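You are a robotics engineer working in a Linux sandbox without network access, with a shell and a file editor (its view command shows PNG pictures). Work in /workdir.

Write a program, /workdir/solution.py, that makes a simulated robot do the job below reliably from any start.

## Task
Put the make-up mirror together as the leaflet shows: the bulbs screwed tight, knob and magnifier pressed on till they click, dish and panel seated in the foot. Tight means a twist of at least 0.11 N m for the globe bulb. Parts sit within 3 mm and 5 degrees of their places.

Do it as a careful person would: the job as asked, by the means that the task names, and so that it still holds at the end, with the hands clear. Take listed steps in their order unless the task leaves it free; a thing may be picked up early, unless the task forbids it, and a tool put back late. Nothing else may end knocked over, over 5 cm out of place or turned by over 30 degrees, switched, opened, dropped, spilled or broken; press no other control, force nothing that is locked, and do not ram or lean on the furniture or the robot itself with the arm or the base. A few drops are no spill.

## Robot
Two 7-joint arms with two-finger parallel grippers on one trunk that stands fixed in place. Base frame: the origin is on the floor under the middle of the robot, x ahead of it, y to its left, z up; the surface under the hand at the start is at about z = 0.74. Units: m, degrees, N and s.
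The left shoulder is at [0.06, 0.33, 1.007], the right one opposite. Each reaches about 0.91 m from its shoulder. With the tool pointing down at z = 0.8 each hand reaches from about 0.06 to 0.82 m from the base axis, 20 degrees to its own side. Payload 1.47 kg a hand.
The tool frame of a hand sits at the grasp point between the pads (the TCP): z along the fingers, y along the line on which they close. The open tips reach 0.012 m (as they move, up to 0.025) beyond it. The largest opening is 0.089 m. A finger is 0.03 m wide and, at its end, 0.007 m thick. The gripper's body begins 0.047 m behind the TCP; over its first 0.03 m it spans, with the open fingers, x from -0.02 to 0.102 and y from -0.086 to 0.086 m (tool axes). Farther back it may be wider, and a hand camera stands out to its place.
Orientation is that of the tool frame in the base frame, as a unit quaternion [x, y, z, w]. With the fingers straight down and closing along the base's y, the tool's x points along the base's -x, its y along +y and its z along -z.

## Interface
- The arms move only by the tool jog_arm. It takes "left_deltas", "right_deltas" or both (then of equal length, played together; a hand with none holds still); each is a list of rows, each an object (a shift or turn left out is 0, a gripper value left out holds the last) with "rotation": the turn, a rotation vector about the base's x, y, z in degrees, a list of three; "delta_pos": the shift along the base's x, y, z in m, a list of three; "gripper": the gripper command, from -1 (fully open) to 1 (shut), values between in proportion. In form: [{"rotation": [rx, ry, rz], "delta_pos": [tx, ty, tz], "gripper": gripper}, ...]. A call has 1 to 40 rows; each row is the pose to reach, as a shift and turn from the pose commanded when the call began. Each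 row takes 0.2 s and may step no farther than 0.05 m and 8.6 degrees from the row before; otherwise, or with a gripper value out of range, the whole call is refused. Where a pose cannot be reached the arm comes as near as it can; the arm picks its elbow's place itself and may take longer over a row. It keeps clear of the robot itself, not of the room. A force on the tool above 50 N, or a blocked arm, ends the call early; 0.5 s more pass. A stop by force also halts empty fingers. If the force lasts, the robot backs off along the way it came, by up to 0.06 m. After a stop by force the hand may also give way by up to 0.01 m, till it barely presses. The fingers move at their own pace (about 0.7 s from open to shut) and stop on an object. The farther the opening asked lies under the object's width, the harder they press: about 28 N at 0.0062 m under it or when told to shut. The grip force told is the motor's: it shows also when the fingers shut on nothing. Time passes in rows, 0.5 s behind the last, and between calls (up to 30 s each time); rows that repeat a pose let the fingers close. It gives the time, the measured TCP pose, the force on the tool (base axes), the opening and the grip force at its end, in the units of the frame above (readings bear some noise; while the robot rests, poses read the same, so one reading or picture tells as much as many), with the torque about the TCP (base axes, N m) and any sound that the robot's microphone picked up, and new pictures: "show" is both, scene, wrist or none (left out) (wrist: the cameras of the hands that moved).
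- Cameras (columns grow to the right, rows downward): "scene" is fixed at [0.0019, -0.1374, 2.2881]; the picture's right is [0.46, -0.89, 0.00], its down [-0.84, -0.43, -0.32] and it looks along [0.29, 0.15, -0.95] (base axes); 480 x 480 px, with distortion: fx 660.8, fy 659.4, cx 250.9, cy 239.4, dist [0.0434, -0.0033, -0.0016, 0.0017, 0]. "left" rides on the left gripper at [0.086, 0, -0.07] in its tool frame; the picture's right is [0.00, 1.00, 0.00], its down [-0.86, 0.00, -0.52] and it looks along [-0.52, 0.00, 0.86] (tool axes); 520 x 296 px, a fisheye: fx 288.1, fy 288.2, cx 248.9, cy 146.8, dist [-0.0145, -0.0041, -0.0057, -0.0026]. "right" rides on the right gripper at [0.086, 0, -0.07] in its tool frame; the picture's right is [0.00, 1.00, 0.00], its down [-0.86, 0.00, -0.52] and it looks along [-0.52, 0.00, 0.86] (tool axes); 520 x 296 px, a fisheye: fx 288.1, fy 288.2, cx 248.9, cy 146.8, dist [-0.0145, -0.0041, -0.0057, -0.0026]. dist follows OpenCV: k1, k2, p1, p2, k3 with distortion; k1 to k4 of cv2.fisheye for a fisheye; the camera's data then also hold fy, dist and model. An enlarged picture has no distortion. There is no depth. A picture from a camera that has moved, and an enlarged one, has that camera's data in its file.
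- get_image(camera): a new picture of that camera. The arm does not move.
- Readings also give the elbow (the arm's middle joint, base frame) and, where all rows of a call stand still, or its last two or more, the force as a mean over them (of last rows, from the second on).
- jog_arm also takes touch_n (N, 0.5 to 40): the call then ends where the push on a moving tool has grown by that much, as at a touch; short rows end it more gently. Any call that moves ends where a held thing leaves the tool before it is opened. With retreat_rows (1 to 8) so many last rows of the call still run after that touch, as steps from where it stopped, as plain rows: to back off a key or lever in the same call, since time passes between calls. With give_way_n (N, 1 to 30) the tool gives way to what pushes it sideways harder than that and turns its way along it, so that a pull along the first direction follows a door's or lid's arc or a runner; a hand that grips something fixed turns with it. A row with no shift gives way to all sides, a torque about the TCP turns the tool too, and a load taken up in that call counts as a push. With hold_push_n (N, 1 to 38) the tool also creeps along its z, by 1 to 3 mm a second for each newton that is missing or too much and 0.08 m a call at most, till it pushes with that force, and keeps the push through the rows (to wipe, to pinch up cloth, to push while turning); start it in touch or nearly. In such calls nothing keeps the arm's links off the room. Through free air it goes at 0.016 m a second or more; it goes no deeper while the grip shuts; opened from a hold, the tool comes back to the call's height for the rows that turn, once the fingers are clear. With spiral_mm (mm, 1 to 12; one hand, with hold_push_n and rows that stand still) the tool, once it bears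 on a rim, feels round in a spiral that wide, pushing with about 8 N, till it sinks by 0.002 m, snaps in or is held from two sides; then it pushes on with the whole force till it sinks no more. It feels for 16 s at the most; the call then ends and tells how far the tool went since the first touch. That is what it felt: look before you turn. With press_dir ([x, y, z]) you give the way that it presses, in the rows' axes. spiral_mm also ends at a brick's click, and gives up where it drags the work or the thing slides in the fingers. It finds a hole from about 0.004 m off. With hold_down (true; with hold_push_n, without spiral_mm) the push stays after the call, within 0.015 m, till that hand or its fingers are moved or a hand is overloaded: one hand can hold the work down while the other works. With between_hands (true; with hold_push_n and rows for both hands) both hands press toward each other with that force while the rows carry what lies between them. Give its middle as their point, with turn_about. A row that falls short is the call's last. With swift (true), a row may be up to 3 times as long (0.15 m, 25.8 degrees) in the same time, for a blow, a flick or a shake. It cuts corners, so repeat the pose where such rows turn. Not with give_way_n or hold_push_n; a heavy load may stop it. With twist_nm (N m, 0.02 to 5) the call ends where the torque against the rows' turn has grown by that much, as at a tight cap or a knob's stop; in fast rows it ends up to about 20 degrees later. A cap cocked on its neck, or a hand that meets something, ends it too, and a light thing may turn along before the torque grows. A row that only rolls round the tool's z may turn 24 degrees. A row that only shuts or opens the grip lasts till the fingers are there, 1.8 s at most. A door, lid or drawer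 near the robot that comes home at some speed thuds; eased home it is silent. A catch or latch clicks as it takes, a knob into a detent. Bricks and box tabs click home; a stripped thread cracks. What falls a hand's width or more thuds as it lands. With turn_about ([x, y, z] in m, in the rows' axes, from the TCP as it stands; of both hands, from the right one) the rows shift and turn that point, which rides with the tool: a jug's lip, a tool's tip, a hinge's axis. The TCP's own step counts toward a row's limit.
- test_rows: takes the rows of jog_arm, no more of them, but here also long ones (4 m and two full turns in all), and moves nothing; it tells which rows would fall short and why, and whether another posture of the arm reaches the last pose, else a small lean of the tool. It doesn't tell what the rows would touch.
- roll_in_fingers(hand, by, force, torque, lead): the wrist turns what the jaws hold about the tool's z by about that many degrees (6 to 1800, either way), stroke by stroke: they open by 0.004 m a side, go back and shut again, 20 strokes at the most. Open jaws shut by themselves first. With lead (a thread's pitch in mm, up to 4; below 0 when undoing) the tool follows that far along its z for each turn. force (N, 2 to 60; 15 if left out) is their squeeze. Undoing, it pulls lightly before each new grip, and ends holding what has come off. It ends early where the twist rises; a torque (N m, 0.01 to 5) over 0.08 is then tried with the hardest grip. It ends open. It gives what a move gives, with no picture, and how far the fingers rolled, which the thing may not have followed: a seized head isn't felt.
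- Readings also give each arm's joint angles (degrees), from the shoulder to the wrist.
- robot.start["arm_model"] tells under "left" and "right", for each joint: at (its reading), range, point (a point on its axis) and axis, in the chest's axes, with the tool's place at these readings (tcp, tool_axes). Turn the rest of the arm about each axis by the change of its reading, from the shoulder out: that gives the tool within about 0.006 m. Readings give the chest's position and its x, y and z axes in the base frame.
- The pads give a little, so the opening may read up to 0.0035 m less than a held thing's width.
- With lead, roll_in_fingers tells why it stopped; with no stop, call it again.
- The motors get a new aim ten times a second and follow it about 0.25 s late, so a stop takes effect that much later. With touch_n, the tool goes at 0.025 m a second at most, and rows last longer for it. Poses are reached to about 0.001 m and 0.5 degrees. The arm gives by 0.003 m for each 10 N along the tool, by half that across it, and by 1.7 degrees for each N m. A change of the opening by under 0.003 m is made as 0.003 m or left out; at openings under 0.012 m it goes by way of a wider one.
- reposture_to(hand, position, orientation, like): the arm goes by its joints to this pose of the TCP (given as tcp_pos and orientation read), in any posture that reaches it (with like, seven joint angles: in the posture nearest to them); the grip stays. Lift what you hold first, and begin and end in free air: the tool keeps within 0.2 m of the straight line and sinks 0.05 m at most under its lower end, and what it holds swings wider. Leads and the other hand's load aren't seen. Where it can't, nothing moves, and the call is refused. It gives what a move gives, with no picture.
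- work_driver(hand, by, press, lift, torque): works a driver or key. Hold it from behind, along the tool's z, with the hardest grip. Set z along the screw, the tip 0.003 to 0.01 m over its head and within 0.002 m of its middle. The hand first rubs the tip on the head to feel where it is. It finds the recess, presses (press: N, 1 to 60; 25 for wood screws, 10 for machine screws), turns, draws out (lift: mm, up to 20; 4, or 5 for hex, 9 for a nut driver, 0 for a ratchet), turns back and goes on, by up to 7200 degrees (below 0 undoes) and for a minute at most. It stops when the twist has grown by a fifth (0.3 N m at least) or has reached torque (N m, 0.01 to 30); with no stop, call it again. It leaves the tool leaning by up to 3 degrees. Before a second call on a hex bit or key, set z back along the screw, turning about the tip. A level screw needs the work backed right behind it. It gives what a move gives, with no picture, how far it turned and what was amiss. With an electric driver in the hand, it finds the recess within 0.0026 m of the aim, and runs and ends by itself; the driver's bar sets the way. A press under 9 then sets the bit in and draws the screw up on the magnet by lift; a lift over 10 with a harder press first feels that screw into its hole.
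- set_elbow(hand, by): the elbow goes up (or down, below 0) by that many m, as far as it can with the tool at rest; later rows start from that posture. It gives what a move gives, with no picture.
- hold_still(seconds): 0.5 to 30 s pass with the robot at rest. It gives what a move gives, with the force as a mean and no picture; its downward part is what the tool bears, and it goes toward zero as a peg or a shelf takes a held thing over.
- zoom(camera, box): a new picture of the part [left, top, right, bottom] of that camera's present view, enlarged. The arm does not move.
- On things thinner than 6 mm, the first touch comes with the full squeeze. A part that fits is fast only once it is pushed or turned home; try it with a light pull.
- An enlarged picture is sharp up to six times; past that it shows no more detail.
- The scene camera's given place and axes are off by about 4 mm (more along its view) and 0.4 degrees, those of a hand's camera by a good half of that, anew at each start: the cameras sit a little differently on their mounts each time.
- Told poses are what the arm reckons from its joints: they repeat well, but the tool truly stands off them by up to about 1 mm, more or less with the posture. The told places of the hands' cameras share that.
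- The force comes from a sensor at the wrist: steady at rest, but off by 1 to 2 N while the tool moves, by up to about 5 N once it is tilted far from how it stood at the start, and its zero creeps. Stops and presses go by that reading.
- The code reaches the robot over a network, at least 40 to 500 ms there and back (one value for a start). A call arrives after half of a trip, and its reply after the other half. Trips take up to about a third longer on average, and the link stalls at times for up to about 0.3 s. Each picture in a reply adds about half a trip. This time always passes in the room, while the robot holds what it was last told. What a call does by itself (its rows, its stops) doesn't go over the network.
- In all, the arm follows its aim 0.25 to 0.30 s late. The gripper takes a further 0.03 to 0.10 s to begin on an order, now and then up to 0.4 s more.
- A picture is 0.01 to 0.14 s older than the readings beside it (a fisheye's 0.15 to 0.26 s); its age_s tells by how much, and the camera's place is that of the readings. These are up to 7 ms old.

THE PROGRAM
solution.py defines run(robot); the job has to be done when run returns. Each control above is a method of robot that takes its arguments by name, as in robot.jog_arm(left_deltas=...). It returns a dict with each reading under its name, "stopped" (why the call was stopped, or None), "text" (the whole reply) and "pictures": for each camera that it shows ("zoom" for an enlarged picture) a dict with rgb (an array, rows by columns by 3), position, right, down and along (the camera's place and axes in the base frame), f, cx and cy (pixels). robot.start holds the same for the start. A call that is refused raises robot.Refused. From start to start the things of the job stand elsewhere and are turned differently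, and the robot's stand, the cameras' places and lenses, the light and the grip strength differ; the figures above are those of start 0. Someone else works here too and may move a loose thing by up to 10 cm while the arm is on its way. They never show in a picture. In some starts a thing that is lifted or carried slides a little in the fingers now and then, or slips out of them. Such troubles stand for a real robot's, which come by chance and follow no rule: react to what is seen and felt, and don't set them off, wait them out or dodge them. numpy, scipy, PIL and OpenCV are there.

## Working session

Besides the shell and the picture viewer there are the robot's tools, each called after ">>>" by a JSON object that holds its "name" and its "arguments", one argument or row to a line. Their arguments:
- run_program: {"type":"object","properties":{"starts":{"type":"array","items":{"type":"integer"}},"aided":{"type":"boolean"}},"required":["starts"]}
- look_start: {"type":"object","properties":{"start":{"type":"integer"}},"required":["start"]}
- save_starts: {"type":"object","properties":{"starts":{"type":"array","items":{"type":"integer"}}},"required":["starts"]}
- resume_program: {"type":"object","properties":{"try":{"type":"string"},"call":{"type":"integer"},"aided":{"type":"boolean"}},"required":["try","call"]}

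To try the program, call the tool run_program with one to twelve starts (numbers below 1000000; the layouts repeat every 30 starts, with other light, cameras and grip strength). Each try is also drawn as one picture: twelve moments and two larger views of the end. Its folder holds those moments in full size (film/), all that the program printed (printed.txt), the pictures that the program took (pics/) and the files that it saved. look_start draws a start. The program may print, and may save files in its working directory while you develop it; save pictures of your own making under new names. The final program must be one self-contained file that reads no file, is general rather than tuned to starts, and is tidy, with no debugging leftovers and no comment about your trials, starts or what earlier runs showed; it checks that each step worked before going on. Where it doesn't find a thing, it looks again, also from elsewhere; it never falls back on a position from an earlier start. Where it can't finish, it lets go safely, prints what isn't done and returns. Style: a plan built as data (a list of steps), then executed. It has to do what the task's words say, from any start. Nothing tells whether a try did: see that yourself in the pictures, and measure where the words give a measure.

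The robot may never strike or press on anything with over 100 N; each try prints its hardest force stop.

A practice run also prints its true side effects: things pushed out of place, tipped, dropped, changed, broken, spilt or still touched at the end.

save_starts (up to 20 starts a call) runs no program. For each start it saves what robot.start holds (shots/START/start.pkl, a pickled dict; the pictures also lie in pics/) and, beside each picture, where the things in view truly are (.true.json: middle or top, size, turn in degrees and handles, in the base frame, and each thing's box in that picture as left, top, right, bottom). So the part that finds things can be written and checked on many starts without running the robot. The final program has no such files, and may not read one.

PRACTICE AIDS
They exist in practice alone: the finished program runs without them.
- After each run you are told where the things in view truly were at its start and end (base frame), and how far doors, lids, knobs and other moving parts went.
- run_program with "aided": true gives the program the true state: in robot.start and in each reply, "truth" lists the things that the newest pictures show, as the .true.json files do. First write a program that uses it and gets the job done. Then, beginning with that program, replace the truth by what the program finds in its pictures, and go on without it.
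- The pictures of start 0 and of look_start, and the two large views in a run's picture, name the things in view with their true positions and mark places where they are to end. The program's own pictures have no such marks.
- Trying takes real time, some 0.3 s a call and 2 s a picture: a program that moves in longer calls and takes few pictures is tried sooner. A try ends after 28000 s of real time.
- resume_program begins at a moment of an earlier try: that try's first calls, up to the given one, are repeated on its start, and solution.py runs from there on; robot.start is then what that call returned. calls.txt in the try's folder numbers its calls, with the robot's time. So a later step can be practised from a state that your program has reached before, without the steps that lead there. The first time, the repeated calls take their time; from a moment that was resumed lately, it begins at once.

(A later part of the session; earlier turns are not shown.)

```bash
cd /workdir/dev; cat src/10_geometry.py src/20_arm.py
```

```text
"""Puts the lighted make-up mirror together in the order of its leaflet.

The hand cameras find every part by fitting its outline to the edges in their pictures; the
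parts are looked at again just before each grasp and each fit. Lengths are in m, angles in
degrees (joint angles in radians), forces in N.
"""
import heapq
from contextlib import suppress
from dataclasses import dataclass
from itertools import product

import cv2
import numpy as np
from scipy.ndimage import map_coordinates, maximum_filter
from scipy.optimize import least_squares
from scipy.spatial.transform import Rotation

X, Y, Z = np.eye(3)


class Trouble(Exception):
    """A step did not work; it may be tried again."""


class NoRoom(Trouble):
    """None of the ways to do a thing is within reach and clear."""


# ------------------------------------------------------------------------------- geometry

def unit(v):
    v = np.asarray(v, float)
    return v / np.linalg.norm(v, axis=-1, keepdims=True)


def distance(a, b):
    return float(np.linalg.norm(np.subtract(a, b)))


def angle_between(a, b):
    return float(np.degrees(np.arccos(np.clip(unit(a) @ unit(b), -1, 1))))


def turn(axis, degrees):
    return Rotation.from_rotvec(unit(axis) * degrees, degrees=True).as_matrix()


def heading(azimuth, elevation=0.0):
    a, e = np.radians([azimuth, elevation])
    return np.array([np.cos(a) * np.cos(e), np.sin(a) * np.cos(e), np.sin(e)])


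def azimuth_of(v):
    return float(np.degrees(np.arctan2(v[1], v[0])))


def axes(z, x):
    """The orientation with this z axis and with its x axis as near to x as can be."""
    z = unit(z)
    x = unit(x - z * (z @ x))
    return np.column_stack([x, np.cross(z, x), z])


class Pose:
    """A place and an orientation. Called with points, it takes them out of its own frame."""

    def __init__(self, p=(0, 0, 0), R=np.eye(3)):
        self.p, self.R = np.array(p, float), np.array(R, float)
        self.x, self.y, self.z = self.R.T

    def __call__(self, points):
        return np.asarray(points, float) @ self.R.T + self.p

    def __matmul__(self, other):
        return Pose(self(other.p), self.R @ other.R)

    def inv(self):
        return Pose(-self.p @ self.R, self.R.T)

    def shifted(self, by):
        return Pose(self.p + by, self.R)

    def turned(self, axis, degrees, about):
        R = turn(axis, degrees)
        return Pose(about + R @ (self.p - about), R @ self.R)

    def nudged(self, six):
        """Shifted by six[:3] and turned by the rotation vector six[3:] (rad), in its own axes."""
        return self @ Pose(six[:3], Rotation.from_rotvec(six[3:]).as_matrix())

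    def turn_to(self, other):
        return Rotation.from_matrix(other.R @ self.R.T).as_rotvec(degrees=True)

    def toward(self, other, share):
        R = Rotation.from_rotvec(self.turn_to(other) * share, degrees=True).as_matrix()
        return Pose(self.p + share * (other.p - self.p), R @ self.R)


def is_near(a, b, metres, degrees):
    return distance(a.p, b.p) < metres and np.linalg.norm(a.turn_to(b)) < degrees


def flat(p, azimuth):
    return Pose(p, turn(Z, azimuth))


class Solid:
    """A box, a cylinder round its z axis or a ball: round in none, two or three axes."""

    def __init__(self, pose, half, rounded=0, rims=(-1, 1)):
        self.pose, self.half, self.rounded, self.rims = pose, np.array(half, float), rounded, rims
        self.reach = np.abs(pose.R) @ self.half if rounded < 3 else self.half

    def moved(self, pose, grown=0.0):
        return Solid(pose @ self.pose, self.half + grown, self.rounded)

    def distance(self, points):
        local = (points - self.pose.p) @ self.pose.R
        d = np.abs(local) - self.half
        if self.rounded:
            d = d[:, self.rounded - 1:]
            d[:, 0] = np.linalg.norm(local[:, :self.rounded], axis=1) - self.half[0]
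        return np.linalg.norm(np.maximum(d, 0), axis=1) + np.minimum(d.max(axis=1), 0)

    def hides(self, points, eye):
        """Which of the points cannot be seen from the eye because of this solid."""
        start, way = (points - self.pose.p) @ self.pose.R, (eye - points) @ self.pose.R + 1e-12
        half, k = np.maximum(self.half - 0.0002, 0), self.rounded
        ends = (-half - start) / way, (half - start) / way
        enter, leave = np.minimum(*ends), np.maximum(*ends)
        if k:
            a, b = (way[:, :k] ** 2).sum(axis=1), (start * way)[:, :k].sum(axis=1)
            c = (start[:, :k] ** 2).sum(axis=1) - half[0] ** 2
            root = np.sqrt(np.maximum(b * b - a * c, 0))
            enter[:, 0], leave[:, 0] = (-b - root) / a, (-b + root) / a
        return np.maximum(enter.max(axis=1), 0) < np.minimum(leave.min(axis=1), 1)

    def outline(self, eye):
        """Points along the edges and the contour as seen from the eye, and their directions."""
        eye, (x, y, z) = self.pose.inv()(eye), self.half
        if self.rounded == 3:
            share = (x / np.linalg.norm(eye)) ** 2
            points, ways = circle(x * np.sqrt(max(1 - share, 0.01)))
            R = axes(eye, np.array([0.8, 0.53, 0.28]))
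            parts = [(points @ R.T + share * eye, ways @ R.T)]
        elif self.rounded == 2:
            points, ways = circle(x)
            parts = [(points + end * Z, ways) for end in {rim * z for rim in self.rims}]
            spread = np.degrees(np.arccos(min(1.0, x / (np.hypot(*eye[:2]) + 1e-9))))
            sides = [x * heading(azimuth_of(eye) + s * spread) for s in (-1, 1) if z and spread]
            parts += [stroke(side - z * Z, side + z * Z) for side in sides]
        else:
            corners = lattice(*[sorted({-h, h}) for h in self.half])
            parts = [stroke(a, b) for i, a in enumerate(corners) for b in corners[:i]
                     if np.count_nonzero(a - b) == 1]
        points, ways = map(np.vstack, zip(*parts, np.empty((2, 0, 3))))
        return self.pose(points), ways @ self.pose.R.T


class Spindle:
    """A surface that is turned round the z axis; its profile is rows of z and radius."""

    def __init__(self, *profile):
        corners = np.array(profile)
        self.z = np.arange(corners[0, 0], corners[-1, 0], 0.0009)
        self.radius = np.interp(self.z, *corners.T)
        self.slope = np.gradient(self.radius, self.z)

    def outline(self, eye):
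        """Points along its contour as seen from the eye, and their directions."""
        cos = (self.radius + self.slope * (eye[2] - self.z)) / (np.hypot(*eye[:2]) + 1e-9)
        z, radius, slope, cos = np.tile([self.z, self.radius, self.slope, cos], 2)
        around = np.arctan2(eye[1], eye[0]) + np.repeat([-1, 1], len(self.z)) * np.arccos(cos.clip(-1, 1))
        normals = np.column_stack([np.cos(around), np.sin(around), -slope])
        points = np.column_stack([radius[:, None] * normals[:, :2], z])
        return points[abs(cos) < 1], unit(np.cross(normals, points - eye)[abs(cos) < 1])


def stroke(a, b):
    count = int(np.ceil(np.sqrt(distance(a, b) / 0.0004)))
    shares = 0.04 + 0.92 * (np.arange(count) + 0.5) / count
    return a + np.outer(shares, np.subtract(b, a)), np.tile(unit(np.subtract(b, a)), (count, 1))


def circle(radius):
    around = np.linspace(0, 2 * np.pi, int(np.sqrt(radius / 1e-5)), endpoint=False)
    spokes = np.column_stack([np.cos(around), np.sin(around), 0 * around])
    return radius * spokes, np.cross(Z, spokes)


def block(xs, ys, zs=(0, 0)):
    low, high = np.array([xs, ys, zs], float).T
    return Solid(Pose((low + high) / 2), np.abs(high - low) / 2)


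def drum(radius, zs=(0, 0), at=(0, 0), rims=(-1, 1)):
    return Solid(Pose([*at, np.mean(zs)]), (radius, radius, np.ptp(zs) / 2), 2, rims)


def ball(radius, at=(0, 0, 0)):
    return Solid(Pose(at), (radius,) * 3, 3)


def gaps(balls, solids, most):
    """How near the balls (rows of x, y, z, radius) come to each solid, or most if no nearer."""
    points, radii = balls[:, :3], balls[:, 3]
    low, high = (points - radii[:, None]).min(axis=0), (points + radii[:, None]).max(axis=0)
    middles = np.array([solid.pose.p for solid in solids])
    reaches = np.array([solid.reach for solid in solids])
    result = np.full(len(solids), most)
    for i in np.flatnonzero((np.maximum(low - middles, middles - high) - reaches).max(axis=1) < most):
        result[i] = min(most, (solids[i].distance(points) - radii).min())
    return result


def gap(balls, solids, most=0.06):
    return gaps(balls, solids, most).min()


def balls_at(points, radius=0.0):
    points = np.atleast_2d(points)
    return np.column_stack([points, np.broadcast_to(radius, len(points))])


def carried(pose, balls):
    return balls_at(pose(balls[:, :3]), balls[:, 3])


def lattice(xs, ys, zs):
    return np.stack(np.meshgrid(xs, ys, zs, indexing="ij"), axis=-1).reshape(-1, 3)


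# ------------------------------------------------------------------------- the robot's body

FULL_OPENING = 0.089
CAMERA_ON_TOOL = Pose([0.086, 0, -0.07], axes([-0.516, 0, 0.8565], Y))


def fingertip(opening):
    """How far the fingertips reach beyond the TCP; they swing on links."""
    return np.sqrt(0.057 ** 2 - (opening / 2 - 0.008) ** 2) - 0.0315


def finger_points(opening):
    """Points on the finger of the tool's +y side: pad, rib, pivots and knuckle."""
    y, z = opening / 2, fingertip(opening)
    knuckle = np.interp(opening, [0, 0.033, FULL_OPENING], [0.052, 0.068, 0.087])
    behind = np.interp(opening, [0, 0.033, FULL_OPENING], [0.038, 0.045, 0.068])
    return np.vstack([
        lattice(np.linspace(-0.0155, 0.0155, 13), [y, y + 0.0035, y + 0.007], [z]),
        lattice(np.linspace(-0.0155, 0.0155, 5), [y, y + 0.007], z - np.linspace(0.006, 0.04, 6)),
        lattice(np.linspace(-0.008, 0.008, 5), [y + 0.0135], z - np.linspace(0.01, 0.04, 5)),
        lattice([-0.014, 0.014], [y + 0.018], [z - 0.045]),
        lattice([-0.011, 0.011], [y + 0.025], [z - 0.052]),
        lattice([-0.011, 0.011], [y + 0.033], [z - 0.06]),
        lattice([-0.007, 0.007], [knuckle], [-behind, -behind - 0.006])])


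def finger_edges(opening):
    """The straight edges of the fingers that the camera sees against the room."""
    y, z = opening / 2 + 0.0001, fingertip(opening)
    ends = np.array([[[-0.0105, y, z - 0.0009], [0.0105, y, z - 0.0009]],
                     [[-0.015, y, z - 0.028], [-0.015, y, z - 0.005]],
                     [[0.0156, y + 0.00695, z - 0.016], [0.0156, y + 0.00695, z - 0.004]],
                     [[0.015, y + 0.003, z - 0.0014], [0.015, y + 0.006, z - 0.0014]]])
    return tuple(map(np.vstack, zip(*[stroke(*pair) for pair in (*ends, *ends * [1, -1, 1])])))


def finger_solids(opening):
    """The fingers as they stand in the camera's way."""
    y, z = opening / 2, fingertip(opening)
    parts = [(0.016, y, y + 0.007, z - 0.045, z), (0.009, y + 0.007, y + 0.0135, z - 0.045, z - 0.009),
             (0.016, y - 0.001, y + 0.028, z - 0.075, z - 0.036)]
    return [block((-x, x), (s * inner, s * outer), zs) for x, inner, outer, *zs in parts
            for s in (-1, 1)]


PALM = np.vstack([
    balls_at(lattice([-0.012, 0.012], np.linspace(-0.042, 0.042, 6), [-0.057, -0.075]), 0.012),
    balls_at(lattice([0], np.linspace(-0.022, 0.022, 3), [-0.095, -0.12]), 0.031),
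    balls_at(lattice([0], [0], np.linspace(-0.14, -0.26, 7)), 0.045),
    balls_at(lattice([-0.052], [-0.017, 0, 0.017], [-0.086, -0.101, -0.116]), 0.006),
    balls_at([[0.093, 0, -0.083], [0.07, 0, -0.097], [0.05, 0, -0.11]], [0.023, 0.009, 0.009])])


def hand_balls(opening):
    finger = finger_points(opening)
    return np.vstack([balls_at(finger), balls_at(finger * [1, -1, 1]), PALM])


class Chain:
    """Kinematics of one arm, for many postures at once."""

    def __init__(self, start, side):
        model = start["arm_model"][side]
        chest = Pose(start["chest position"], np.transpose(start["chest axes"]))
        self.zero = np.radians(model["at"])
        self.low, self.high = np.radians(model["range"]).T
        self.low[3] = np.radians(25)    # the arm will not straighten its elbow any farther
        self.points = chest(model["point"])
        self.axes = unit(np.array(model["axis"]) @ chest.R.T)
        self.tool = chest @ Pose(model["tcp"], axes(model["tool_axes"][2], model["tool_axes"][0]))
        self.cross = np.array([np.cross(np.eye(3), axis) for axis in self.axes])

    def forward(self, q):
        """Tool places, tool orientations, joint places and joint axes."""
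        d = (np.atleast_2d(q) - self.zero)[..., None, None]
        turns = np.eye(3) + np.sin(d) * self.cross + (1 - np.cos(d)) * (self.cross @ self.cross)
        R, shift = np.tile(np.eye(3), (len(d), 1, 1)), np.zeros((len(d), 3))
        points, directions = np.empty((2, len(d), 7, 3))
        for i in range(7):
            points[:, i], directions[:, i] = R @ self.points[i] + shift, R @ self.axes[i]
            R = R @ turns[:, i]
            shift = points[:, i] - R @ self.points[i]
        return R @ self.tool.p + shift, R @ self.tool.R, points, directions

    def pose(self, q):
        p, R = self.forward(q)[:2]
        return Pose(p[0], R[0])

    def solve(self, pose, seeds, rounds=25):
        """Postures that reach the pose, each with the third joint of its seed; which do."""
        q = np.array(seeds, float)
        for _ in range(rounds):
            p, R, points, directions = self.forward(q)
            spin = Rotation.from_matrix(pose.R @ R.transpose(0, 2, 1)).as_rotvec()
            error = np.hstack([pose.p - p, 0.3 * spin])
            size = np.linalg.norm(error, axis=1)
            if size.max() < 1e-4:
                break
            J = np.concatenate([np.cross(directions, p[:, None] - points), 0.3 * directions], 2)
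            J[:, 2] = 0
            damping = (1e-6 + 0.01 * size)[:, None, None] * np.eye(6)
            normal = J.transpose(0, 2, 1) @ J + damping
            step = (J @ np.linalg.solve(normal, error[..., None]))[..., 0]
            q += step / np.maximum(1, np.abs(step).max(axis=1, keepdims=True) / 0.5)
        return q, size < 3e-4

    def slack(self, q):
        """Degrees left to the nearest end of a joint."""
        return np.degrees(np.minimum(q - self.low, self.high - q).min(axis=-1))

    def postures(self, pose):
        toward = pose.p - 0.25 * pose.z - self.points[0]
        swing = np.radians(azimuth_of(toward)) * np.sign(self.axes[0, 2])
        seeds = [[swing - third, 0.2, third, 2.0, fifth, sixth, 0]
                 for third in np.radians(np.arange(-60, 61, 15))
                 for fifth, sixth in ((0, 1.2), (1.8, 1.4), (-1.8, 1.4), (0, -0.8))]
        q, good = self.solve(pose, seeds)
        q[:, ::2] = (q[:, ::2] + np.pi) % (2 * np.pi) - np.pi
        q = q[good & (self.slack(q) > 4)]
        return q[np.unique(np.round(q, 1) + 0.0, axis=0, return_index=True)[1]]

    def link_balls(self, q):
        """Balls round the upper arm, elbow, forearm and wrist; the joints bulge outward."""
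        _, _, points, directions = self.forward(q)
        shoulder, elbow, wrist = points[0, [1, 3, 5]]
< truncated lines 358-403 >
...self.robot.Refused as refusal:
            raise Trouble(f"{control} was refused: {refusal}") from None
        if self.side + "_tcp_pos" in reply:
            self.read(reply)
            self.other.read(reply)
        self.still = self.other.still = control not in ("jog_arm", "reposture_to")
        self.snaps += "snap" in reply["text"].partition("heard:")[2]
        return reply

    def rest(self, seconds=0.5):
        return self.call("hold_still", seconds=seconds)

    # Straight moves.

    def play(self, rows, **options):
        """Plays rows of (pose, opening or None). Returns the reply of the last call."""
        for first in range(0, len(rows), 40):
            deltas = []
            for pose, opening in rows[first:first + 40]:
                deltas.append({"delta_pos": (pose.p - self.aim.p).tolist(),
                               "rotation": self.aim.turn_to(pose).tolist()})
                if opening is not None:
                    deltas[-1]["gripper"] = float(np.clip(1 - 2 * opening / FULL_OPENING, -1, 1))
            reply = self.call("jog_arm", **{self.side + "_deltas": deltas}, **options)
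            if "out of reach" in reply["text"]:
                self.aim = self.pose
                raise Trouble(f"the {self.side} hand fell short of a pose")
            if reply["stopped"]:
                self.aim = self.pose
                if not options:
                    raise Trouble(f"the {self.side} hand was stopped: {reply['stopped']}")
                break
            self.aim = pose
        return reply

    def line(self, goal, step=0.025, swing=7.0, opening=None, **options):
        """Goes straight to the goal, by at most step and swing in each row."""
        rows = max(1.0, distance(goal.p, self.aim.p) / step,
                   np.linalg.norm(self.aim.turn_to(goal)) / swing)
        shares = np.linspace(0, 1, int(np.ceil(rows)) + 1)[1:]
        return self.play([(self.aim.toward(goal, s), opening) for s in shares], **options)

    def shift(self, by, **options):
        return self.line(self.aim.shifted(by), **options)

    def settle_at(self, goal, **options):
        """Goes to the goal through free air and takes up what the servo leaves over."""
        self.aim = self.pose
        self.line(goal, **options)
        if distance(goal.p, self.pose.p) > 0.0005:
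            self.shift(goal.p - self.pose.p)
        self.aim = self.pose

    def touch(self, by, force, step=0.002):
        """Feels its way along a shift. Tells whether it met something."""
        return bool(self.shift(by, step=step, touch_n=force)["stopped"])

    def push(self, force, rows=8, **options):
        """Presses with that force, along the tool unless the options give another way."""
        self.play([(self.aim, None)] * rows, hold_push_n=force, **options)
        self.aim = self.pose

    def bear(self, force, tolerance=1.5):
        """Shifts the hand, which holds something fixed, till it reads that force."""
        for _ in range(10):
            if distance(force, self.force) > tolerance:
                self.shift(np.clip((self.force - force) / 2500, -0.004, 0.004))

    def open(self, opening):
        return self.play([(self.aim, opening)])

    def grip(self, width):
        """Shuts the fingers and checks that they hold something of that width."""
        self.open(0)
        self.width = width
        if not self.holds():
            raise Trouble(f"the fingers stopped at {self.opening:.4f} m, not at {width} m")

    def holds(self):
        return -0.004 < self.opening - self.width < 0.002

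    def take_over(self, thing):
        """Notes that the thing is in the fingers; they draw a light one to their middle."""
        self.held = thing
        thing.put(thing.pose, self)
        if thing.kind.small:
            thing.local.p[1] = 0

    def release(self, carrier=None, by=0.009):
        """Opens a little and leaves what it held to stand, or to go with the carrier."""
        if self.held:
            self.held.put(self.held.pose, carrier)
        self.held, self.aim = None, self.pose
        self.open(min(self.width + by, FULL_OPENING))

    def withdraw(self):
        """Goes back to the free pose from which it came."""
        self.aim = self.pose
        if self.way_out and distance(self.way_out.p, self.pose.p) > 0.003:
            self.line(self.way_out, step=0.015)
        self.way_out = None

    # Moves through free air.

    def solids(self):
        """This arm as the other one has to keep clear of it."""
        shoulder = self.chain.points[0]
        hand = balls_at([[0, 0, 0.005], [0, 0.03, -0.06], [0, -0.03, -0.06], [0.09, 0, -0.085],
                         [-0.01, 0, -0.11], [0, 0, -0.17], [0, 0, -0.23]],
                        [0.02 + self.opening / 2, 0.035, 0.035, 0.025, 0.055, 0.048, 0.048])
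        balls = np.vstack([self.chain.link_balls(self.q), carried(self.pose, hand)])
        return [ball(row[3], row[:3]) for row in balls] + [self.column, ball(0.11, shoulder)]

    def obstacles(self, skip=()):
        return self.room.solids([*skip, self.held]) + self.other.solids()

    def balls(self, opening=None, loaded=True):
        """The hand and what it holds, in the tool frame."""
        hand = hand_balls(self.opening if opening is None else opening)
        if not (self.held and loaded):
            return hand
        return np.vstack([hand, carried(self.held.local, self.held.kind.balls())])

    def link_gap(self, q, solids):
        links = self.chain.link_balls(q)
        return min(gap(links, solids), gap(links[-7:], [self.column]))

    def posture(self, poses, skip=()):
        """The cost and the joints of the best posture from which to follow these poses."""
        track = [self.chain.postures(poses[0])]
        if not len(track[0]):
            return np.inf, None
        good = np.ones(len(track[0]), bool)
        for pose in poses[1:]:
            q, solved = self.chain.solve(pose, track[-1])
            good &= solved & (self.chain.slack(q) > 4) & (np.abs(q - track[-1]).max(axis=1) < 1.2)
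            track.append(q)
        solids, best = self.obstacles(skip), (np.inf, None)
        for way in np.stack(track, axis=1)[good]:
            room = min(self.link_gap(q, solids) for q in way[[0, len(way) // 2, -1]])
            elbow = self.chain.forward(way)[2][:, 3, 2].min()
            cost = (np.abs(way[0] - self.q) @ [0.4, 0.4, 0.3, 0.3, 0.3, 0.3, 0.1]
                    + 60 * max(0.0, 0.04 - room) + 8 * max(0.0, 1.2 - elbow) + 0.5 * abs(way[0, 2])
                    + 0.08 * max(0.0, 15 - self.chain.slack(way * [1, 1, 1, 1, 1, 1, 0]).min())
                    + (len(poses) > 1) * 8 * max(0.0, 0.45 - np.abs(way[:, 5]).min()))
            if room > 0.01 and cost < best[0]:
                best = (cost, way[0])
        return best

    def can_follow(self, poses):
        """Whether straight moves take the hand through these poses from its present posture."""
        q = self.q[None]
        for pose in poses:
            q, solved = self.chain.solve(pose, q)
            if not solved[0] or self.chain.slack(q[0]) < 2:
                return False
        return True

    def rate(self, options, opening=None, skip=()):
        """Of options, each a cost and a row of poses, the cheapest that the arm can follow
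        without touching anything; what it holds has to be clear only at the first pose.
        Returns the whole cost, the poses and the posture to begin in."""
        hands = self.balls(opening), self.balls(opening, loaded=False)
        solids, rated, best = self.obstacles(skip), [], (np.inf, None, None)
        for cost, poses in options:
            room = np.full(len(solids), 0.012)
            for i in reversed(range(len(poses))):
                room = np.minimum(room, gaps(carried(poses[i], hands[i > 0]), solids, 0.012))
                if room.min() < 0.001:
                    break
            else:
                again = sum(is_near(end, poses[-1], 0.01, 18) for end in self.failed)
                rated.append((cost + 3 * ((1 - room / 0.012) ** 2).sum() + 2 * again, poses))
        for cost, poses in sorted(rated, key=lambda option: option[0]):
            if cost + 0.5 < best[0]:
                extra, q = self.posture(poses, skip)
                if cost + extra < best[0]:
                    best = (cost + extra, poses, q)
        return best

    def leg_is_clear(self, a, b, solids, hand, margins):
        count = 2 + int(np.abs(b - a).max() / 0.05)
        way = np.linspace(a, b, count)
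        places, orientations = self.chain.forward(way)[:2]
        chord = np.linspace(places[0], places[-1], count)
        if (np.linalg.norm(places - chord, axis=1).max() > 0.16
                or places[:, 2].min() < min(places[[0, -1], 2].min() - 0.012, TABLE + 0.2)
                or places[:, 2].min() < places[[0, -1], 2].min() - 0.035):
            return False
        for i in np.argsort(np.abs(np.arange(count) - count / 2)):
            if (gap(carried(Pose(places[i], orientations[i]), hand), solids, 0.022) < margins[0]
                    or i % 2 and self.link_gap(way[i], solids) < margins[1]):
                return False
        return True

    def route(self, goal):
        """The shortest clear chain of postures to the goal posture, over raised stations."""
        solids, hand = self.obstacles(), self.balls()
        ends = min(gap(carried(self.chain.pose(q), hand), solids) for q in (self.q, goal))
        margins = (min(0.022, ends - 0.2 * abs(ends) - 0.001),
                   min(0.008, self.link_gap(self.q, solids) - 0.003))
        if self.leg_is_clear(self.q, goal, solids, hand, margins):
            return [goal]
        stations = [self.q, goal]
        for share in (0, 0.25, 0.5, 0.75, 1):
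            between = self.q + share * (goal - self.q)
            pose = self.chain.pose(between)
            home = unit((self.chain.points[0] + 0.25 * X - pose.p) * [1, 1, 0])
            for by in (0.05 * Z, 0.12 * Z, 0.22 * Z, -0.07 * pose.z, 0.06 * Z + 0.1 * home,
                       0.15 * Z + 0.18 * home, 0.1 * Z - 0.1 * X):
                q, solved = self.chain.solve(pose.shifted(by), [between])
                if solved[0] and self.chain.slack(q[0]) > 4:
                    stations.append(q[0])
        queue, reached = [(0.0, [0])], set()
        while queue:
            length, way = heapq.heappop(queue)
            if way[-1] in reached or len(way) > 1 and not self.leg_is_clear(
                    stations[way[-2]], stations[way[-1]], solids, hand, margins):
                continue
            if way[-1] == 1:
                return [stations[i] for i in way[1:]]
            reached.add(way[-1])
            for i in set(range(len(stations))) - reached:
                leg = 0.4 + np.linalg.norm(stations[i] - stations[way[-1]])
                heapq.heappush(queue, (length + leg, way + [i]))
        raise NoRoom(f"there is no clear way for the {self.side} arm")

    def swing_to(self, q, pose=None, splits=3):
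        """Goes by the joints to a posture; in smaller legs where the robot refuses a long one."""
        goal = pose or self.chain.pose(q)
        try:
            reply = self.call("reposture_to", hand=self.side, position=goal.p.tolist(),
                              orientation=Rotation.from_matrix(goal.R).as_quat().tolist(),
                              like=np.degrees(q).tolist())
        except Trouble:
            if not splits:
                raise
            self.swing_to((self.q + q) / 2, None, splits - 1)
            return self.swing_to(q, pose, splits - 1)
        self.aim = self.pose
        if reply["stopped"]:
            raise Trouble(f"the {self.side} arm was stopped: {reply['stopped']}")

    def travel(self, pose, q):
        """Goes to the pose by the joints, round everything known to be in the room."""
        self.way_out = None
        for station in self.route(q)[:-1]:
            self.swing_to(station)
        self.swing_to(q, pose)

    def go(self, options, opening=None, skip=()):
        """Travels to the beginning of the best of the options and returns its poses."""
        _, poses, q = self.rate(options, opening, skip)
        if poses is None:
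            raise NoRoom(f"the {self.side} hand has no room")
        self.chosen = poses[-1]
        if opening is not None and opening < self.opening - 0.002:
            self.open(opening)
        self.travel(poses[0], q)
        if opening is not None and opening > self.opening + 0.002:
            self.open(opening)
        self.way_out = poses[0]
        return poses

    def park(self):
        """Goes up and aside, out of the way of the work and of the other arm."""
        y = {"left": 0.5, "right": -0.25}[self.side]
        self.go([(0, [Pose([0.33, y, 1.08], axes(-Z, heading(azimuth)))])
                 for azimuth in range(0, 360, 45)])

    # The camera.

    def aim_camera(self, target, places, rolls=(0, 160, 180, 200)):
        """Brings the camera to one of the places, each with its cost, and turns it on the target."""
        self.go([(cost, [Pose(place, axes(target - place, np.cross(target - place, heading(roll))))
                         @ CAMERA_ON_TOOL.inv()]) for cost, place in places for roll in rolls])

    def calibrate(self):
        """Finds how the camera sits on its mount, from where it sees the hand's own fingers."""
        views = []
        for opening, sides in ((0.033, [[1, -1]]), (FULL_OPENING, [[1], [-1]])):
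            self.open(opening)
            edges = finger_edges(self.opening)[0]
            views += [self.view(self.pose(edges[np.isin(np.sign(edges[:, 1]), side)]))
                      for side in sides]
        for view in views:
            view.screens = []
        told, fingers = views[0].told, OwnFingers("fingers", [], [], [])
        found = fit(fingers, told, views, [0.002, 0.002, 0.004, 0.25, 0.25, 0.25], reach=0.004)
        if found.match < 0.6:
            raise Trouble(f"the {self.side} camera does not see its fingers clearly")
        self.lens = found.pose.inv() @ told

    def view(self, around=None):
        """A picture of this hand's camera: all of it, or enlarged to hold these points."""
        if not self.still:
            self.rest()
        if around is None:
            picture = self.call("get_image", camera=self.side)["pictures"][self.side]
            return View(picture, self)
        whole = self.first_picture
        height, width = whole["rgb"].shape[:2]
        pixels = project(whole, (self.pose @ CAMERA_ON_TOOL @ self.lens).inv()(around))
        low, high = pixels.min(axis=0), pixels.max(axis=0)
        half = np.minimum(max(44.0, (high - low).max() / 2), [width / 2, height / 2])
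        middle = np.clip((low + high) / 2, half, [width, height] - half)
        box = np.round(np.concatenate([middle - half, middle + half])).astype(int).tolist()
        return View(self.call("zoom", camera=self.side, box=box)["pictures"]["zoom"], self)
```

```bash
cd /workdir/dev; sed -n 124,172p src/20_arm.py; cat src/30_view.py src/40_kinds.py
```

```text
        _, _, points, directions = self.forward(q)
        shoulder, elbow, wrist = points[0, [1, 3, 5]]
        at_shoulder, at_elbow, at_wrist = np.sign(shoulder[1]) * directions[0, [1, 3, 5]]
        along = unit(directions[0, 4] * (directions[0, 4] @ (wrist - elbow)))
        root, neck = wrist - 0.26 * along, wrist - 0.125 * along
        return np.vstack([
            balls_at(np.linspace(shoulder, points[0, 2], 5)[1:], 0.058),
            balls_at(np.linspace(shoulder - 0.09 * at_shoulder, (shoulder + elbow) / 2, 3), 0.06),
            balls_at(np.linspace(elbow, elbow + 0.085 * at_elbow, 3), 0.055),
            balls_at(np.linspace(elbow + 0.085 * at_elbow, root + 0.04 * at_elbow, 3)[1:], 0.052),
            balls_at(np.linspace(root, neck, 4), 0.052),
            balls_at(np.linspace(neck + 0.03 * at_wrist, wrist + 0.07 * at_wrist, 3), 0.042),
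            balls_at(np.linspace(wrist, wrist + 0.035 * at_wrist, 2), 0.047)])


class Arm:
    """One arm: its readings, its camera and its moves."""

    def __init__(self, robot, side, room):
        self.robot, self.side, self.room = robot, side, room
        self.chain = Chain(robot.start, side)
        self.first_picture = robot.start["pictures"][side]
        self.column = drum(0.07, (0, self.chain.points[0, 2]), self.chain.points[0, :2])
        self.wood = None                # the table's tints as this camera sees them
        self.lens = Pose()              # how the camera truly sits, against its told place
        self.held = None                # the thing that it carries
        self.width = 0.0                # how wide that is between the pads
        self.way_out = None             # the free pose from which it went in among things
        self.snaps = 0                  # how many catches it has heard
        self.still = True               # whether the robot has rested since it last moved
        self.chosen = None              # the end of the way that it chose last
        self.failed = []                # the ends of ways on which the present step has failed
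        self.other = None
        self.read(robot.start)
        self.aim = self.pose            # the pose last commanded

    def read(self, reply):
        own = {key[len(self.side) + 1:]: value for key, value in reply.items()
               if key.startswith(self.side + "_")}
        self.pose = Pose(own["tcp_pos"], Rotation.from_quat(own["orientation"]).as_matrix())
        self.q = np.radians(own["joint angles"])
        self.force, self.torque = np.array(own["wrist_force"]), np.array(own["torque"])
        self.opening = own["width"]

    def call(self, control, **arguments):
        try:
            reply = getattr(self.robot, control)(**arguments)
        except self.robot.Refused as refusal:
            raise Trouble(f"{control} was refused: {refusal}") from None
# ------------------------------------------------------------------------------- pictures

def project(picture, local):
    """Pixels of points given in the camera's frame."""
    x, y, z = np.moveaxis(np.asarray(local), -1, 0)
    if picture.get("model") == "fisheye":
        r = np.maximum(np.hypot(x, y), 1e-9)
        t = np.minimum(np.arctan2(r, z), 1.3)
        scale = t * np.polyval([*picture["dist"][3::-1], 1], t * t) / r
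    else:
        scale = 1 / np.maximum(z, 1e-6)
    return np.stack([picture["cx"] + picture["f"] * x * scale,
                     picture["cy"] + picture.get("fy", picture["f"]) * y * scale], axis=-1) - 0.5


def sample(image, pixels):
    """The image's values at pixels, given as an array of rows by columns by 2."""
    return cv2.remap(image, pixels.astype(np.float32), None, cv2.INTER_LINEAR,
                     borderMode=cv2.BORDER_REPLICATE)


def tints(rgb):
    """Lightness, blueness and greenness, on scales along which the light only shifts them."""
    r, g, b = np.moveaxis(np.log(rgb + 4), -1, 0)
    return np.stack([(r + g + b) / 3, b - r, g - (r + b) / 2], axis=-1)


def ramp(value, none, full):
    return np.clip((value - none) / (full - none), 0, 1)


COLOURS = {     # how well tints, taken against those of the table's wood, go with each colour
    "wood": lambda l, b, g: ramp(np.abs(b), 0.14, 0.08) * ramp(np.abs(g), 0.08, 0.04),
    "white": lambda l, b, g: (ramp(b + 0.2 * ramp(l, 0.45, 0.65), 0.05, 0.14) * ramp(b, 0.5, 0.38)
                              * ramp(l, -0.5, -0.15) * ramp(g, -0.14, -0.08)),
    "blue": lambda l, b, g: ramp(b, 0.4, 0.55) * ramp(l, -1.1, -0.8),
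    "pink": lambda l, b, g: ramp(g, -0.17, -0.3),
    "copper": lambda l, b, g: ramp(g, -0.03, -0.065) * ramp(g, -0.3, -0.2) * ramp(b, 0.1, 0.0),
    "dark": lambda l, b, g: ramp(l, -0.3, -0.7)}


class View:
    """A picture of a hand camera, with where it was taken from."""

    def __init__(self, picture, arm):
        self.picture, self.tool, self.opening = picture, arm.pose, arm.opening
        self.told = Pose(picture["position"], axes(picture["along"], np.array(picture["right"])))
        self.camera = self.told @ arm.lens
        self.rgb = picture["rgb"].astype(np.float32)
        self.screens = [solid.moved(arm.pose, 0.001) for solid in finger_solids(arm.opening)]
        self.wood = self.find_wood() if arm.wood is None else arm.wood
        light, blue, green = self.wood
        usual = np.exp(light + np.array([-blue / 2, green, blue / 2]) - green / 3)
        mix = np.array([[1 / 3, 1 / 3, 1 / 3], [-0.7, 0, 0.7], [-0.5, 1, -0.5]], np.float32)
        self.tones = (self.rgb / usual.astype(np.float32)) @ mix.T
        self.softened = {}

    def find_wood(self):
        """The tints of the table: the warmest colour that covers much of the picture."""
        seen = tints(cv2.GaussianBlur(self.rgb, (0, 0), 2)).reshape(-1, 3)
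        seen = seen[seen[:, 0] > np.percentile(seen[:, 0], 40)]
        return np.median(seen[np.abs(seen[:, 1] - np.percentile(seen[:, 1], 20)) < 0.05], axis=0)

    def pixels(self, points):
        return project(self.picture, self.camera.inv()(points))

    def density(self, points):
        """Pixels to a metre at these points."""
        return self.picture["f"] / np.linalg.norm(points - self.camera.p, axis=-1)

    def shows(self, points, screens=()):
        pixels, size = self.pixels(points), self.rgb.shape[1::-1]
        shown = ((pixels > 2) & (pixels < np.subtract(size, 3))).all(axis=1)
        rays = unit(points - self.camera.p)
        for solid in [*self.screens, *screens]:
            toward = solid.pose.p - self.camera.p
            behind = shown & ((rays @ toward) ** 2 > toward @ toward - solid.half @ solid.half)
            if behind.any():
                shown[behind] = ~solid.hides(points[behind], self.camera.p)
        return shown

    def soft(self, blur, layer="tones"):
        level = max(0, int(round(2 * np.log2(blur / 0.8))))
        if (layer, level) not in self.softened:
            self.softened[layer, level] = cv2.GaussianBlur(getattr(self, layer), (0, 0),
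                                                           0.8 * 2 ** (level / 2))
        return self.softened[layer, level]

    def colours(self, points, size):
        """Tints against the wood at a grid of points, each taken over a spot of that size."""
        soft = self.soft(size * self.density(points.mean(axis=(0, 1))), "rgb")
        return np.moveaxis(tints(sample(soft, self.pixels(points))) - self.wood, -1, 0)

    def edges_near(self, points, ways, reach, contrast):
        """For points on an expected edge: its normal in the picture, how far along the normal
        the likeliest true edge lies (pixels), how clear it is (0 to 1) and the width searched."""
        pixels = self.pixels(points)
        along = unit(self.pixels(points + 1e-4 * ways) - pixels + 1e-12)
        normals = along[:, ::-1] * [1, -1]
        density = float(np.median(self.density(points)))
        width = max(1.3, reach * density)
        blur = max(0.8, width / 5, 0.00025 * density)
        count = int(np.ceil(3 * width / blur)) + 3
        steps = 0.7 * blur * np.arange(-count, count + 1)
        across = pixels[:, None] + steps[:, None] * normals[:, None]
        profile = np.mean([sample(self.soft(blur), across + blur * side * along[:, None])
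                           for side in (-3, -1.5, 0, 1.5, 3)], axis=0)
        slope = np.linalg.norm((profile[:, 2:] - profile[:, :-2]) * contrast, axis=2)
        before, peak, after = slope[:, :-2], slope[:, 1:-1], slope[:, 2:]
        offsets = steps[2:-2] + 0.35 * blur * (before - after) / np.minimum(
            before - 2 * peak + after, -1e-6)
        clear = peak ** 2 / (peak ** 2 + 0.035 ** 2) * ((peak > before) & (peak >= after))
        likely = np.sqrt(peak) * clear * np.exp(-0.5 * (offsets / width) ** 2)
        best = np.arange(len(points)), likely.argmax(axis=1)
        return normals, np.clip(offsets[best], steps[0], steps[-1]), clear[best], width


class Sighting:
    """Where a thing was found, how much of its outline was in view and how much of it matched."""

    def __init__(self, pose, seen=0.0, matched=()):
        self.pose, self.seen = pose, seen
        self.match = sum(matched) / max(1, len(matched))
        self.evidence = sum(matched) - 0.45 * len(matched)


def fit(kind, guess, views, slack, reach=0.002, screens=()):
    """Moves the guess till the kind's outline lies on the edges in the views; slack is how far
    off the guess may be in its own axes (m and degrees), reach how far away edges are sought."""
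    slack = np.concatenate([slack[:3], np.radians(slack[3:])]) + 1e-7
    six, found = np.zeros(6), Sighting(guess)
    for width in np.geomspace(reach, max(0.0004, kind.cell / 5), 6):
        pose, rows, seen, matched = guess.nudged(six), [], [], []
        nearby = [guess.nudged(six + 1e-5 * e) for e in np.eye(6)]
        for view in views:
            points, ways = kind.outline(view, pose)
            own = np.ones(len(points), bool)
            for solid in kind.body:
                own &= ~solid.hides(points, pose.inv()(view.camera.p))
            shown = own & view.shows(pose(points), screens)
            if shown.sum() < 6:
                continue
            points, ways = points[shown], ways[shown] @ pose.R.T
            normals, offsets, clear, searched = view.edges_near(pose(points), ways, width,
                                                                kind.contrast)
            pixels = view.pixels(pose(points))
            slopes = np.stack([((view.pixels(other(points)) - pixels) * normals).sum(axis=1)
                               for other in nearby], axis=1) * 1e5
            rows.append(np.column_stack([slopes / searched, offsets / searched, clear]))
            seen.append(shown.sum() / own.sum())
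            matched += list(clear * (np.abs(offsets) < 1.3 * searched))
        if not rows:
            return Sighting(guess)
        rows, step = np.vstack(rows), np.zeros(6)
        slopes, offsets, clear = rows[:, :6], rows[:, 6], rows[:, 7]
        for spread in (1.0, 0.7, 0.5, 0.5):
            weights = 4 * clear / (1 + ((offsets - slopes @ step) / spread) ** 2)
            step = np.linalg.solve((slopes.T * weights) @ slopes + np.diag(slack ** -2),
                                   (slopes.T * weights) @ offsets - six / slack ** 2)
        six = six + step
        found = Sighting(guess.nudged(six), max(seen), matched)
    return found


@dataclass(eq=False)
class Kind:
    """A kind of thing. Its frame lies in the face that is looked at, with z out of it."""
    name: str
    body: list              # the solids that it fills
    marks: list             # the solids whose edges show in a picture
    colours: list           # rows of a colour, a weight (below 0: ruled out) and points in the face
    height: float = 0.0     # of its frame above what it lies on
    period: float = 360     # the turn after which it looks the same; 0 if it is round
    cell: float = 0.0015    # the grid on which it is searched
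    least: tuple = (0.55, 0.85)     # how well outline and colours have to match
    contrast: tuple = (1, 1, 1)     # the weights of lightness, blueness and greenness at its edges

    @property
    def small(self):
        return self.cell < 0.002

    def outline(self, view, pose):
        """Points on its edges and their directions, in its own frame."""
        eye = pose.inv()(view.camera.p)
        return map(np.vstack, zip(*[mark.outline(eye) for mark in self.marks]))

    def balls(self):
        """Points and balls that stand for its body when it is carried."""
        return np.vstack([balls_at(solid.pose.p, solid.half[0]) if solid.rounded == 3
                          else balls_at(solid.outline(1e3 * Z)[0][::2]) for solid in self.body])

    def colour_match(self, view, pose, screens=()):
        """From 0 to 1: how well the colours in the view go with the thing at that pose."""
        total, weights = 0.0, 1e-6
        for colour, weight, points in self.colours:
            points = pose(points)[view.shows(pose(points), screens)]
            if len(points):
                share = COLOURS[colour](*view.colours(points[None], self.cell / 2)).mean()
                total += abs(weight) * (share if weight > 0 else 1 - share)
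                weights += abs(weight)
        return total / weights

    def scan(self, view, plane, span, turns=180, count=3, screens=()):
        """The likeliest poses in a plane, up to span (m, in x and y) from its middle and up to
        turns degrees from its x axis."""
        points, ways = map(np.vstack, zip(*[mark.outline(1e3 * Z) for mark in self.marks]))
        keep = (np.abs(points[:, 2]) < 0.004) & (np.abs(ways[:, 2]) < 0.5)
        points, ways = points[keep], ways[keep]
        size = np.linalg.norm(np.vstack([points, *[c[2] for c in self.colours]]), axis=1).max()
        rim = int(size / self.cell) + 2
        xs, ys = (np.arange(-n, n + 1) * self.cell
                  for n in (np.multiply(span, np.ones(2)) / self.cell).astype(int) + rim)
        grid = plane(lattice(xs, ys, [0])).reshape(len(xs), len(ys), 3)
        shown = view.shows(grid.reshape(-1, 3), screens).reshape(len(xs), len(ys))
        if not shown.any():
            return []
        shown = cv2.erode(shown.astype(np.float32), np.ones((3, 3)))
        top = sample(view.soft(0.5 * self.cell * view.density(plane.p)), view.pixels(grid))
        slope = np.gradient(top, axis=0) + 1j * np.gradient(top, axis=1)
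        grain = (slope ** 2).sum(axis=2) / ((np.abs(slope) ** 2).sum(axis=2) + 0.03 ** 2)
        tint = view.colours(grid, self.cell / 2)
        layers = [(-grain.real, points, (ways[:, 0] + 1j * ways[:, 1]) ** 2),
                  (-grain.imag, points, (ways[:, 0] + 1j * ways[:, 1]) ** 2 / 1j)]
        layers += [(weight * (COLOURS[colour](*tint) - (weight < 0)), spots, None)
                   for colour, weight, spots in self.colours]
        layers = [(cv2.GaussianBlur((image * shown).astype(np.float32), (0, 0), 0.8), *rest)
                  for image, *rest in layers]
        step = np.degrees(2.2 * self.cell / size)
        half = min(turns, self.period / 2)
        yaws = np.linspace(-half, half, 2 * int(np.ceil(half / step)) + 1)
        scores = np.zeros((len(yaws), len(xs), len(ys)), np.float32)
        for score, yaw in zip(scores, yaws):
            for image, spots, phases in layers:
                kernel = np.zeros((2 * rim + 1,) * 2, np.float32)
                cells = np.round((spots @ turn(Z, yaw).T)[:, :2] / self.cell).astype(int) + rim
                values = 1 if phases is None else 1.5 * (phases * np.exp(2j * np.radians(yaw))).real
                np.add.at(kernel, tuple(cells.T), values / len(spots))
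                score += cv2.filter2D(image, -1, kernel, borderType=cv2.BORDER_CONSTANT)
        scores = scores[:, rim:-rim, rim:-rim]
        best = scores.max(axis=0)
        peaks = np.argwhere((best == maximum_filter(best, 7)) & (best > 0.4))
        peaks = sorted(peaks, key=lambda peak: -best[tuple(peak)])[:count]
        return [plane @ flat([xs[i + rim], ys[j + rim], 0], yaws[scores[:, i, j].argmax()])
                for i, j in peaks]

class OwnFingers(Kind):
    """The fingers that a hand camera sees, in the frame of the camera as it is told."""

    def outline(self, view, pose):
        (points, ways), hand = finger_edges(view.opening), view.told.inv() @ view.tool
        return hand(points), ways @ hand.R.T



# ------------------------------------------------------------------------------ the parts

TABLE = 0.74


def both(half):
    return -half, half


def spots(xs, ys):
    return lattice(xs, ys, [0])


def ring(radius):
    return circle(radius)[0][::2]


SLOT, RECESS, SHAFT = np.array([[0, 0.014, 0], [-0.036, -0.03, 0], [0.036, -0.03, 0]])
FOOT = Kind(
    "foot",
    [block(both(0.1), both(0.057), (-0.034, 0)), drum(0.003, (0, 0.01), SHAFT[:2])],
    [block(both(0.1), both(0.057)), block(both(0.036), (0.0075, 0.0205)),
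     block((-0.063, -0.009), (-0.048, -0.012))],
    [("white", 0.7, np.vstack([spots(both(0.088), [-0.045, 0, 0.045]),
                               spots([-0.04, 0, 0.04], [0.032, 0.047]), spots([0.01], [-0.04])])),
     ("white", -0.3, spots(np.linspace(-0.028, 0.028, 5), [0.014]))],
    height=0.034, cell=0.004, least=(0.75, 0.8))

SOCKETS = spots(both(0.086), [-0.08, 0, 0.08])
PEG = np.array([0.026, -0.07, 0])
TAB_END = np.array([0, -0.148, -0.009])
PANEL = Kind(
    "panel",
    [block(both(0.11), both(0.12), (-0.018, 0)), block(both(0.035), (-0.148, -0.12), (-0.015, -0.003))],
    [block(both(0.11), both(0.12)), block(both(0.062), both(0.106)),
     block(both(0.035), (-0.148, -0.11), (-0.003, -0.003)),
     *[drum(0.0132, at=socket[:2]) for socket in SOCKETS]],
    [("white", 0.7, spots([-0.1, -0.072, 0.072, 0.1], [-0.11, -0.05, -0.03, 0.03, 0.05, 0.11])),
     ("white", -0.3, SOCKETS), ("copper", 0.1, spots([-0.025, 0, 0.025], [-0.14]))],
    height=0.048, cell=0.005, least=(0.72, 0.75))
FOAM = Kind("foam", [block(both(0.07), both(0.09), (-0.048, -0.018))], [], [])

HOLES = spots([-0.062, 0, 0.062], [0.015, 0.072])
TRAY = Kind(
    "tray",
    [block(both(0.082), (-0.0035, 0.0905), (-0.017, 0)),
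     block(both(0.115), both(0.1075), (-0.017, -0.013)),
     *[block(both(0.115), (s * 0.1035, s * 0.1075), (-0.017, 0.001)) for s in (-1, 1)],
     *[block((s * 0.111, s * 0.115), both(0.1075), (-0.017, 0.001)) for s in (-1, 1)]],
    [block(both(0.111), both(0.1035), (0.001, 0.001)), block(both(0.082), (-0.0035, 0.0905)),
     *[drum(0.0065, at=hole[:2]) for hole in HOLES]],
    [("blue", 0.7, np.vstack([spots(both(0.103), np.linspace(-0.09, 0.09, 6)),
                              spots(np.linspace(-0.07, 0.07, 5), [-0.095, -0.025])])),
     ("blue", -0.3, spots([-0.07, -0.03, 0.03, 0.07], [0.01, 0.045, 0.08]))],
    height=0.017, cell=0.004, least=(0.5, 0.8))

KNOB = Kind("knob", [drum(0.0124, (-0.017, -0.001)), drum(0.0115, (-0.001, 0))],
            [drum(0.0115), drum(0.0122, (-0.017, -0.001), rims=[-1])],
            [("copper", 0.6, np.vstack([ring(0.004), ring(0.009)])), ("pink", -0.2, ring(0.016)),
             ("white", -0.2, ring(0.004))], height=0.017, period=0, least=(0.4, 0.85))
DISH = Kind("dish", [block(both(0.0255), both(0.0165), (-0.0235, -0.0006))],
            [block(both(0.02555), both(0.01655), (-0.0235, -0.0006)),
             block(both(0.0234), both(0.0145), (-0.0006, -0.0006))],
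            [("pink", 1.0, spots(np.linspace(-0.022, 0.022, 5), [-0.013, 0, 0.013]))],
            height=0.024, period=180, least=(0.45, 0.85), contrast=(0.3, 0.3, 2.5))
MAGNIFIER = Kind("magnifier", [drum(0.0258, (-0.014, -0.001))],
                 [drum(0.023), drum(0.0258, (-0.014, -0.001))],
                 [("dark", 0.6, ring(0.0247)), ("wood", -0.2, ring(0.012)),
                  ("blue", -0.2, ring(0.012))], height=0.014, period=0, least=(0.6, 0.68))
GLOBE = Kind("bulb", [ball(0.0165)], [ball(0.0165)],
             [("white", 0.7, np.vstack([ring(0.004), ring(0.011)])), ("white", -0.3, ring(0.024))],
             height=0.0165, period=0, least=(0.5, 0.91))
BULB = Kind(    # its z runs from the middle of the globe to the thread
    "bulb",
    [ball(0.0165), drum(0.0122, (0.008, 0.0116)), drum(0.0112, (0.011, 0.0142)),
     drum(0.0105, (0.014, 0.0219)), drum(0.0054, (0.0219, 0.0298)), drum(0.0027, (0.0298, 0.0326))],
    [ball(0.0165), Spindle((0.0098, 0.0133), (0.011, 0.0124), (0.015, 0.011), (0.0215, 0.0105)),
     drum(0.0105, (0.0219, 0.0219)), Spindle((0.0232, 0.0054), (0.0298, 0.0054), (0.0326, 0.0027)),
     drum(0.0027, (0.0326, 0.0326))],
    [("white", 0.7, np.vstack([ring(0.007) + z * Z for z in (0.017, 0.02)])),
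     ("wood", -0.15, ring(0.003) + 0.027 * Z), ("blue", -0.15, ring(0.003) + 0.027 * Z)],
    height=0.0165, period=0)
LEAFLET = Kind(
    "leaflet", [block(both(0.215), (0, 0.2), (0, 0.27))], [block(both(0.21), (0, 0))],
    [("white", 0.5, spots(np.linspace(-0.2, 0.2, 21), [0.007, 0.014])),
     ("wood", 0.3, spots(np.linspace(-0.2, 0.2, 21), [-0.012, -0.024])),
     ("wood", 0.2, spots([-0.245, -0.225, 0.225, 0.245], [-0.005, 0.008]))], cell=0.004, least=(0.6, 0.85))
```

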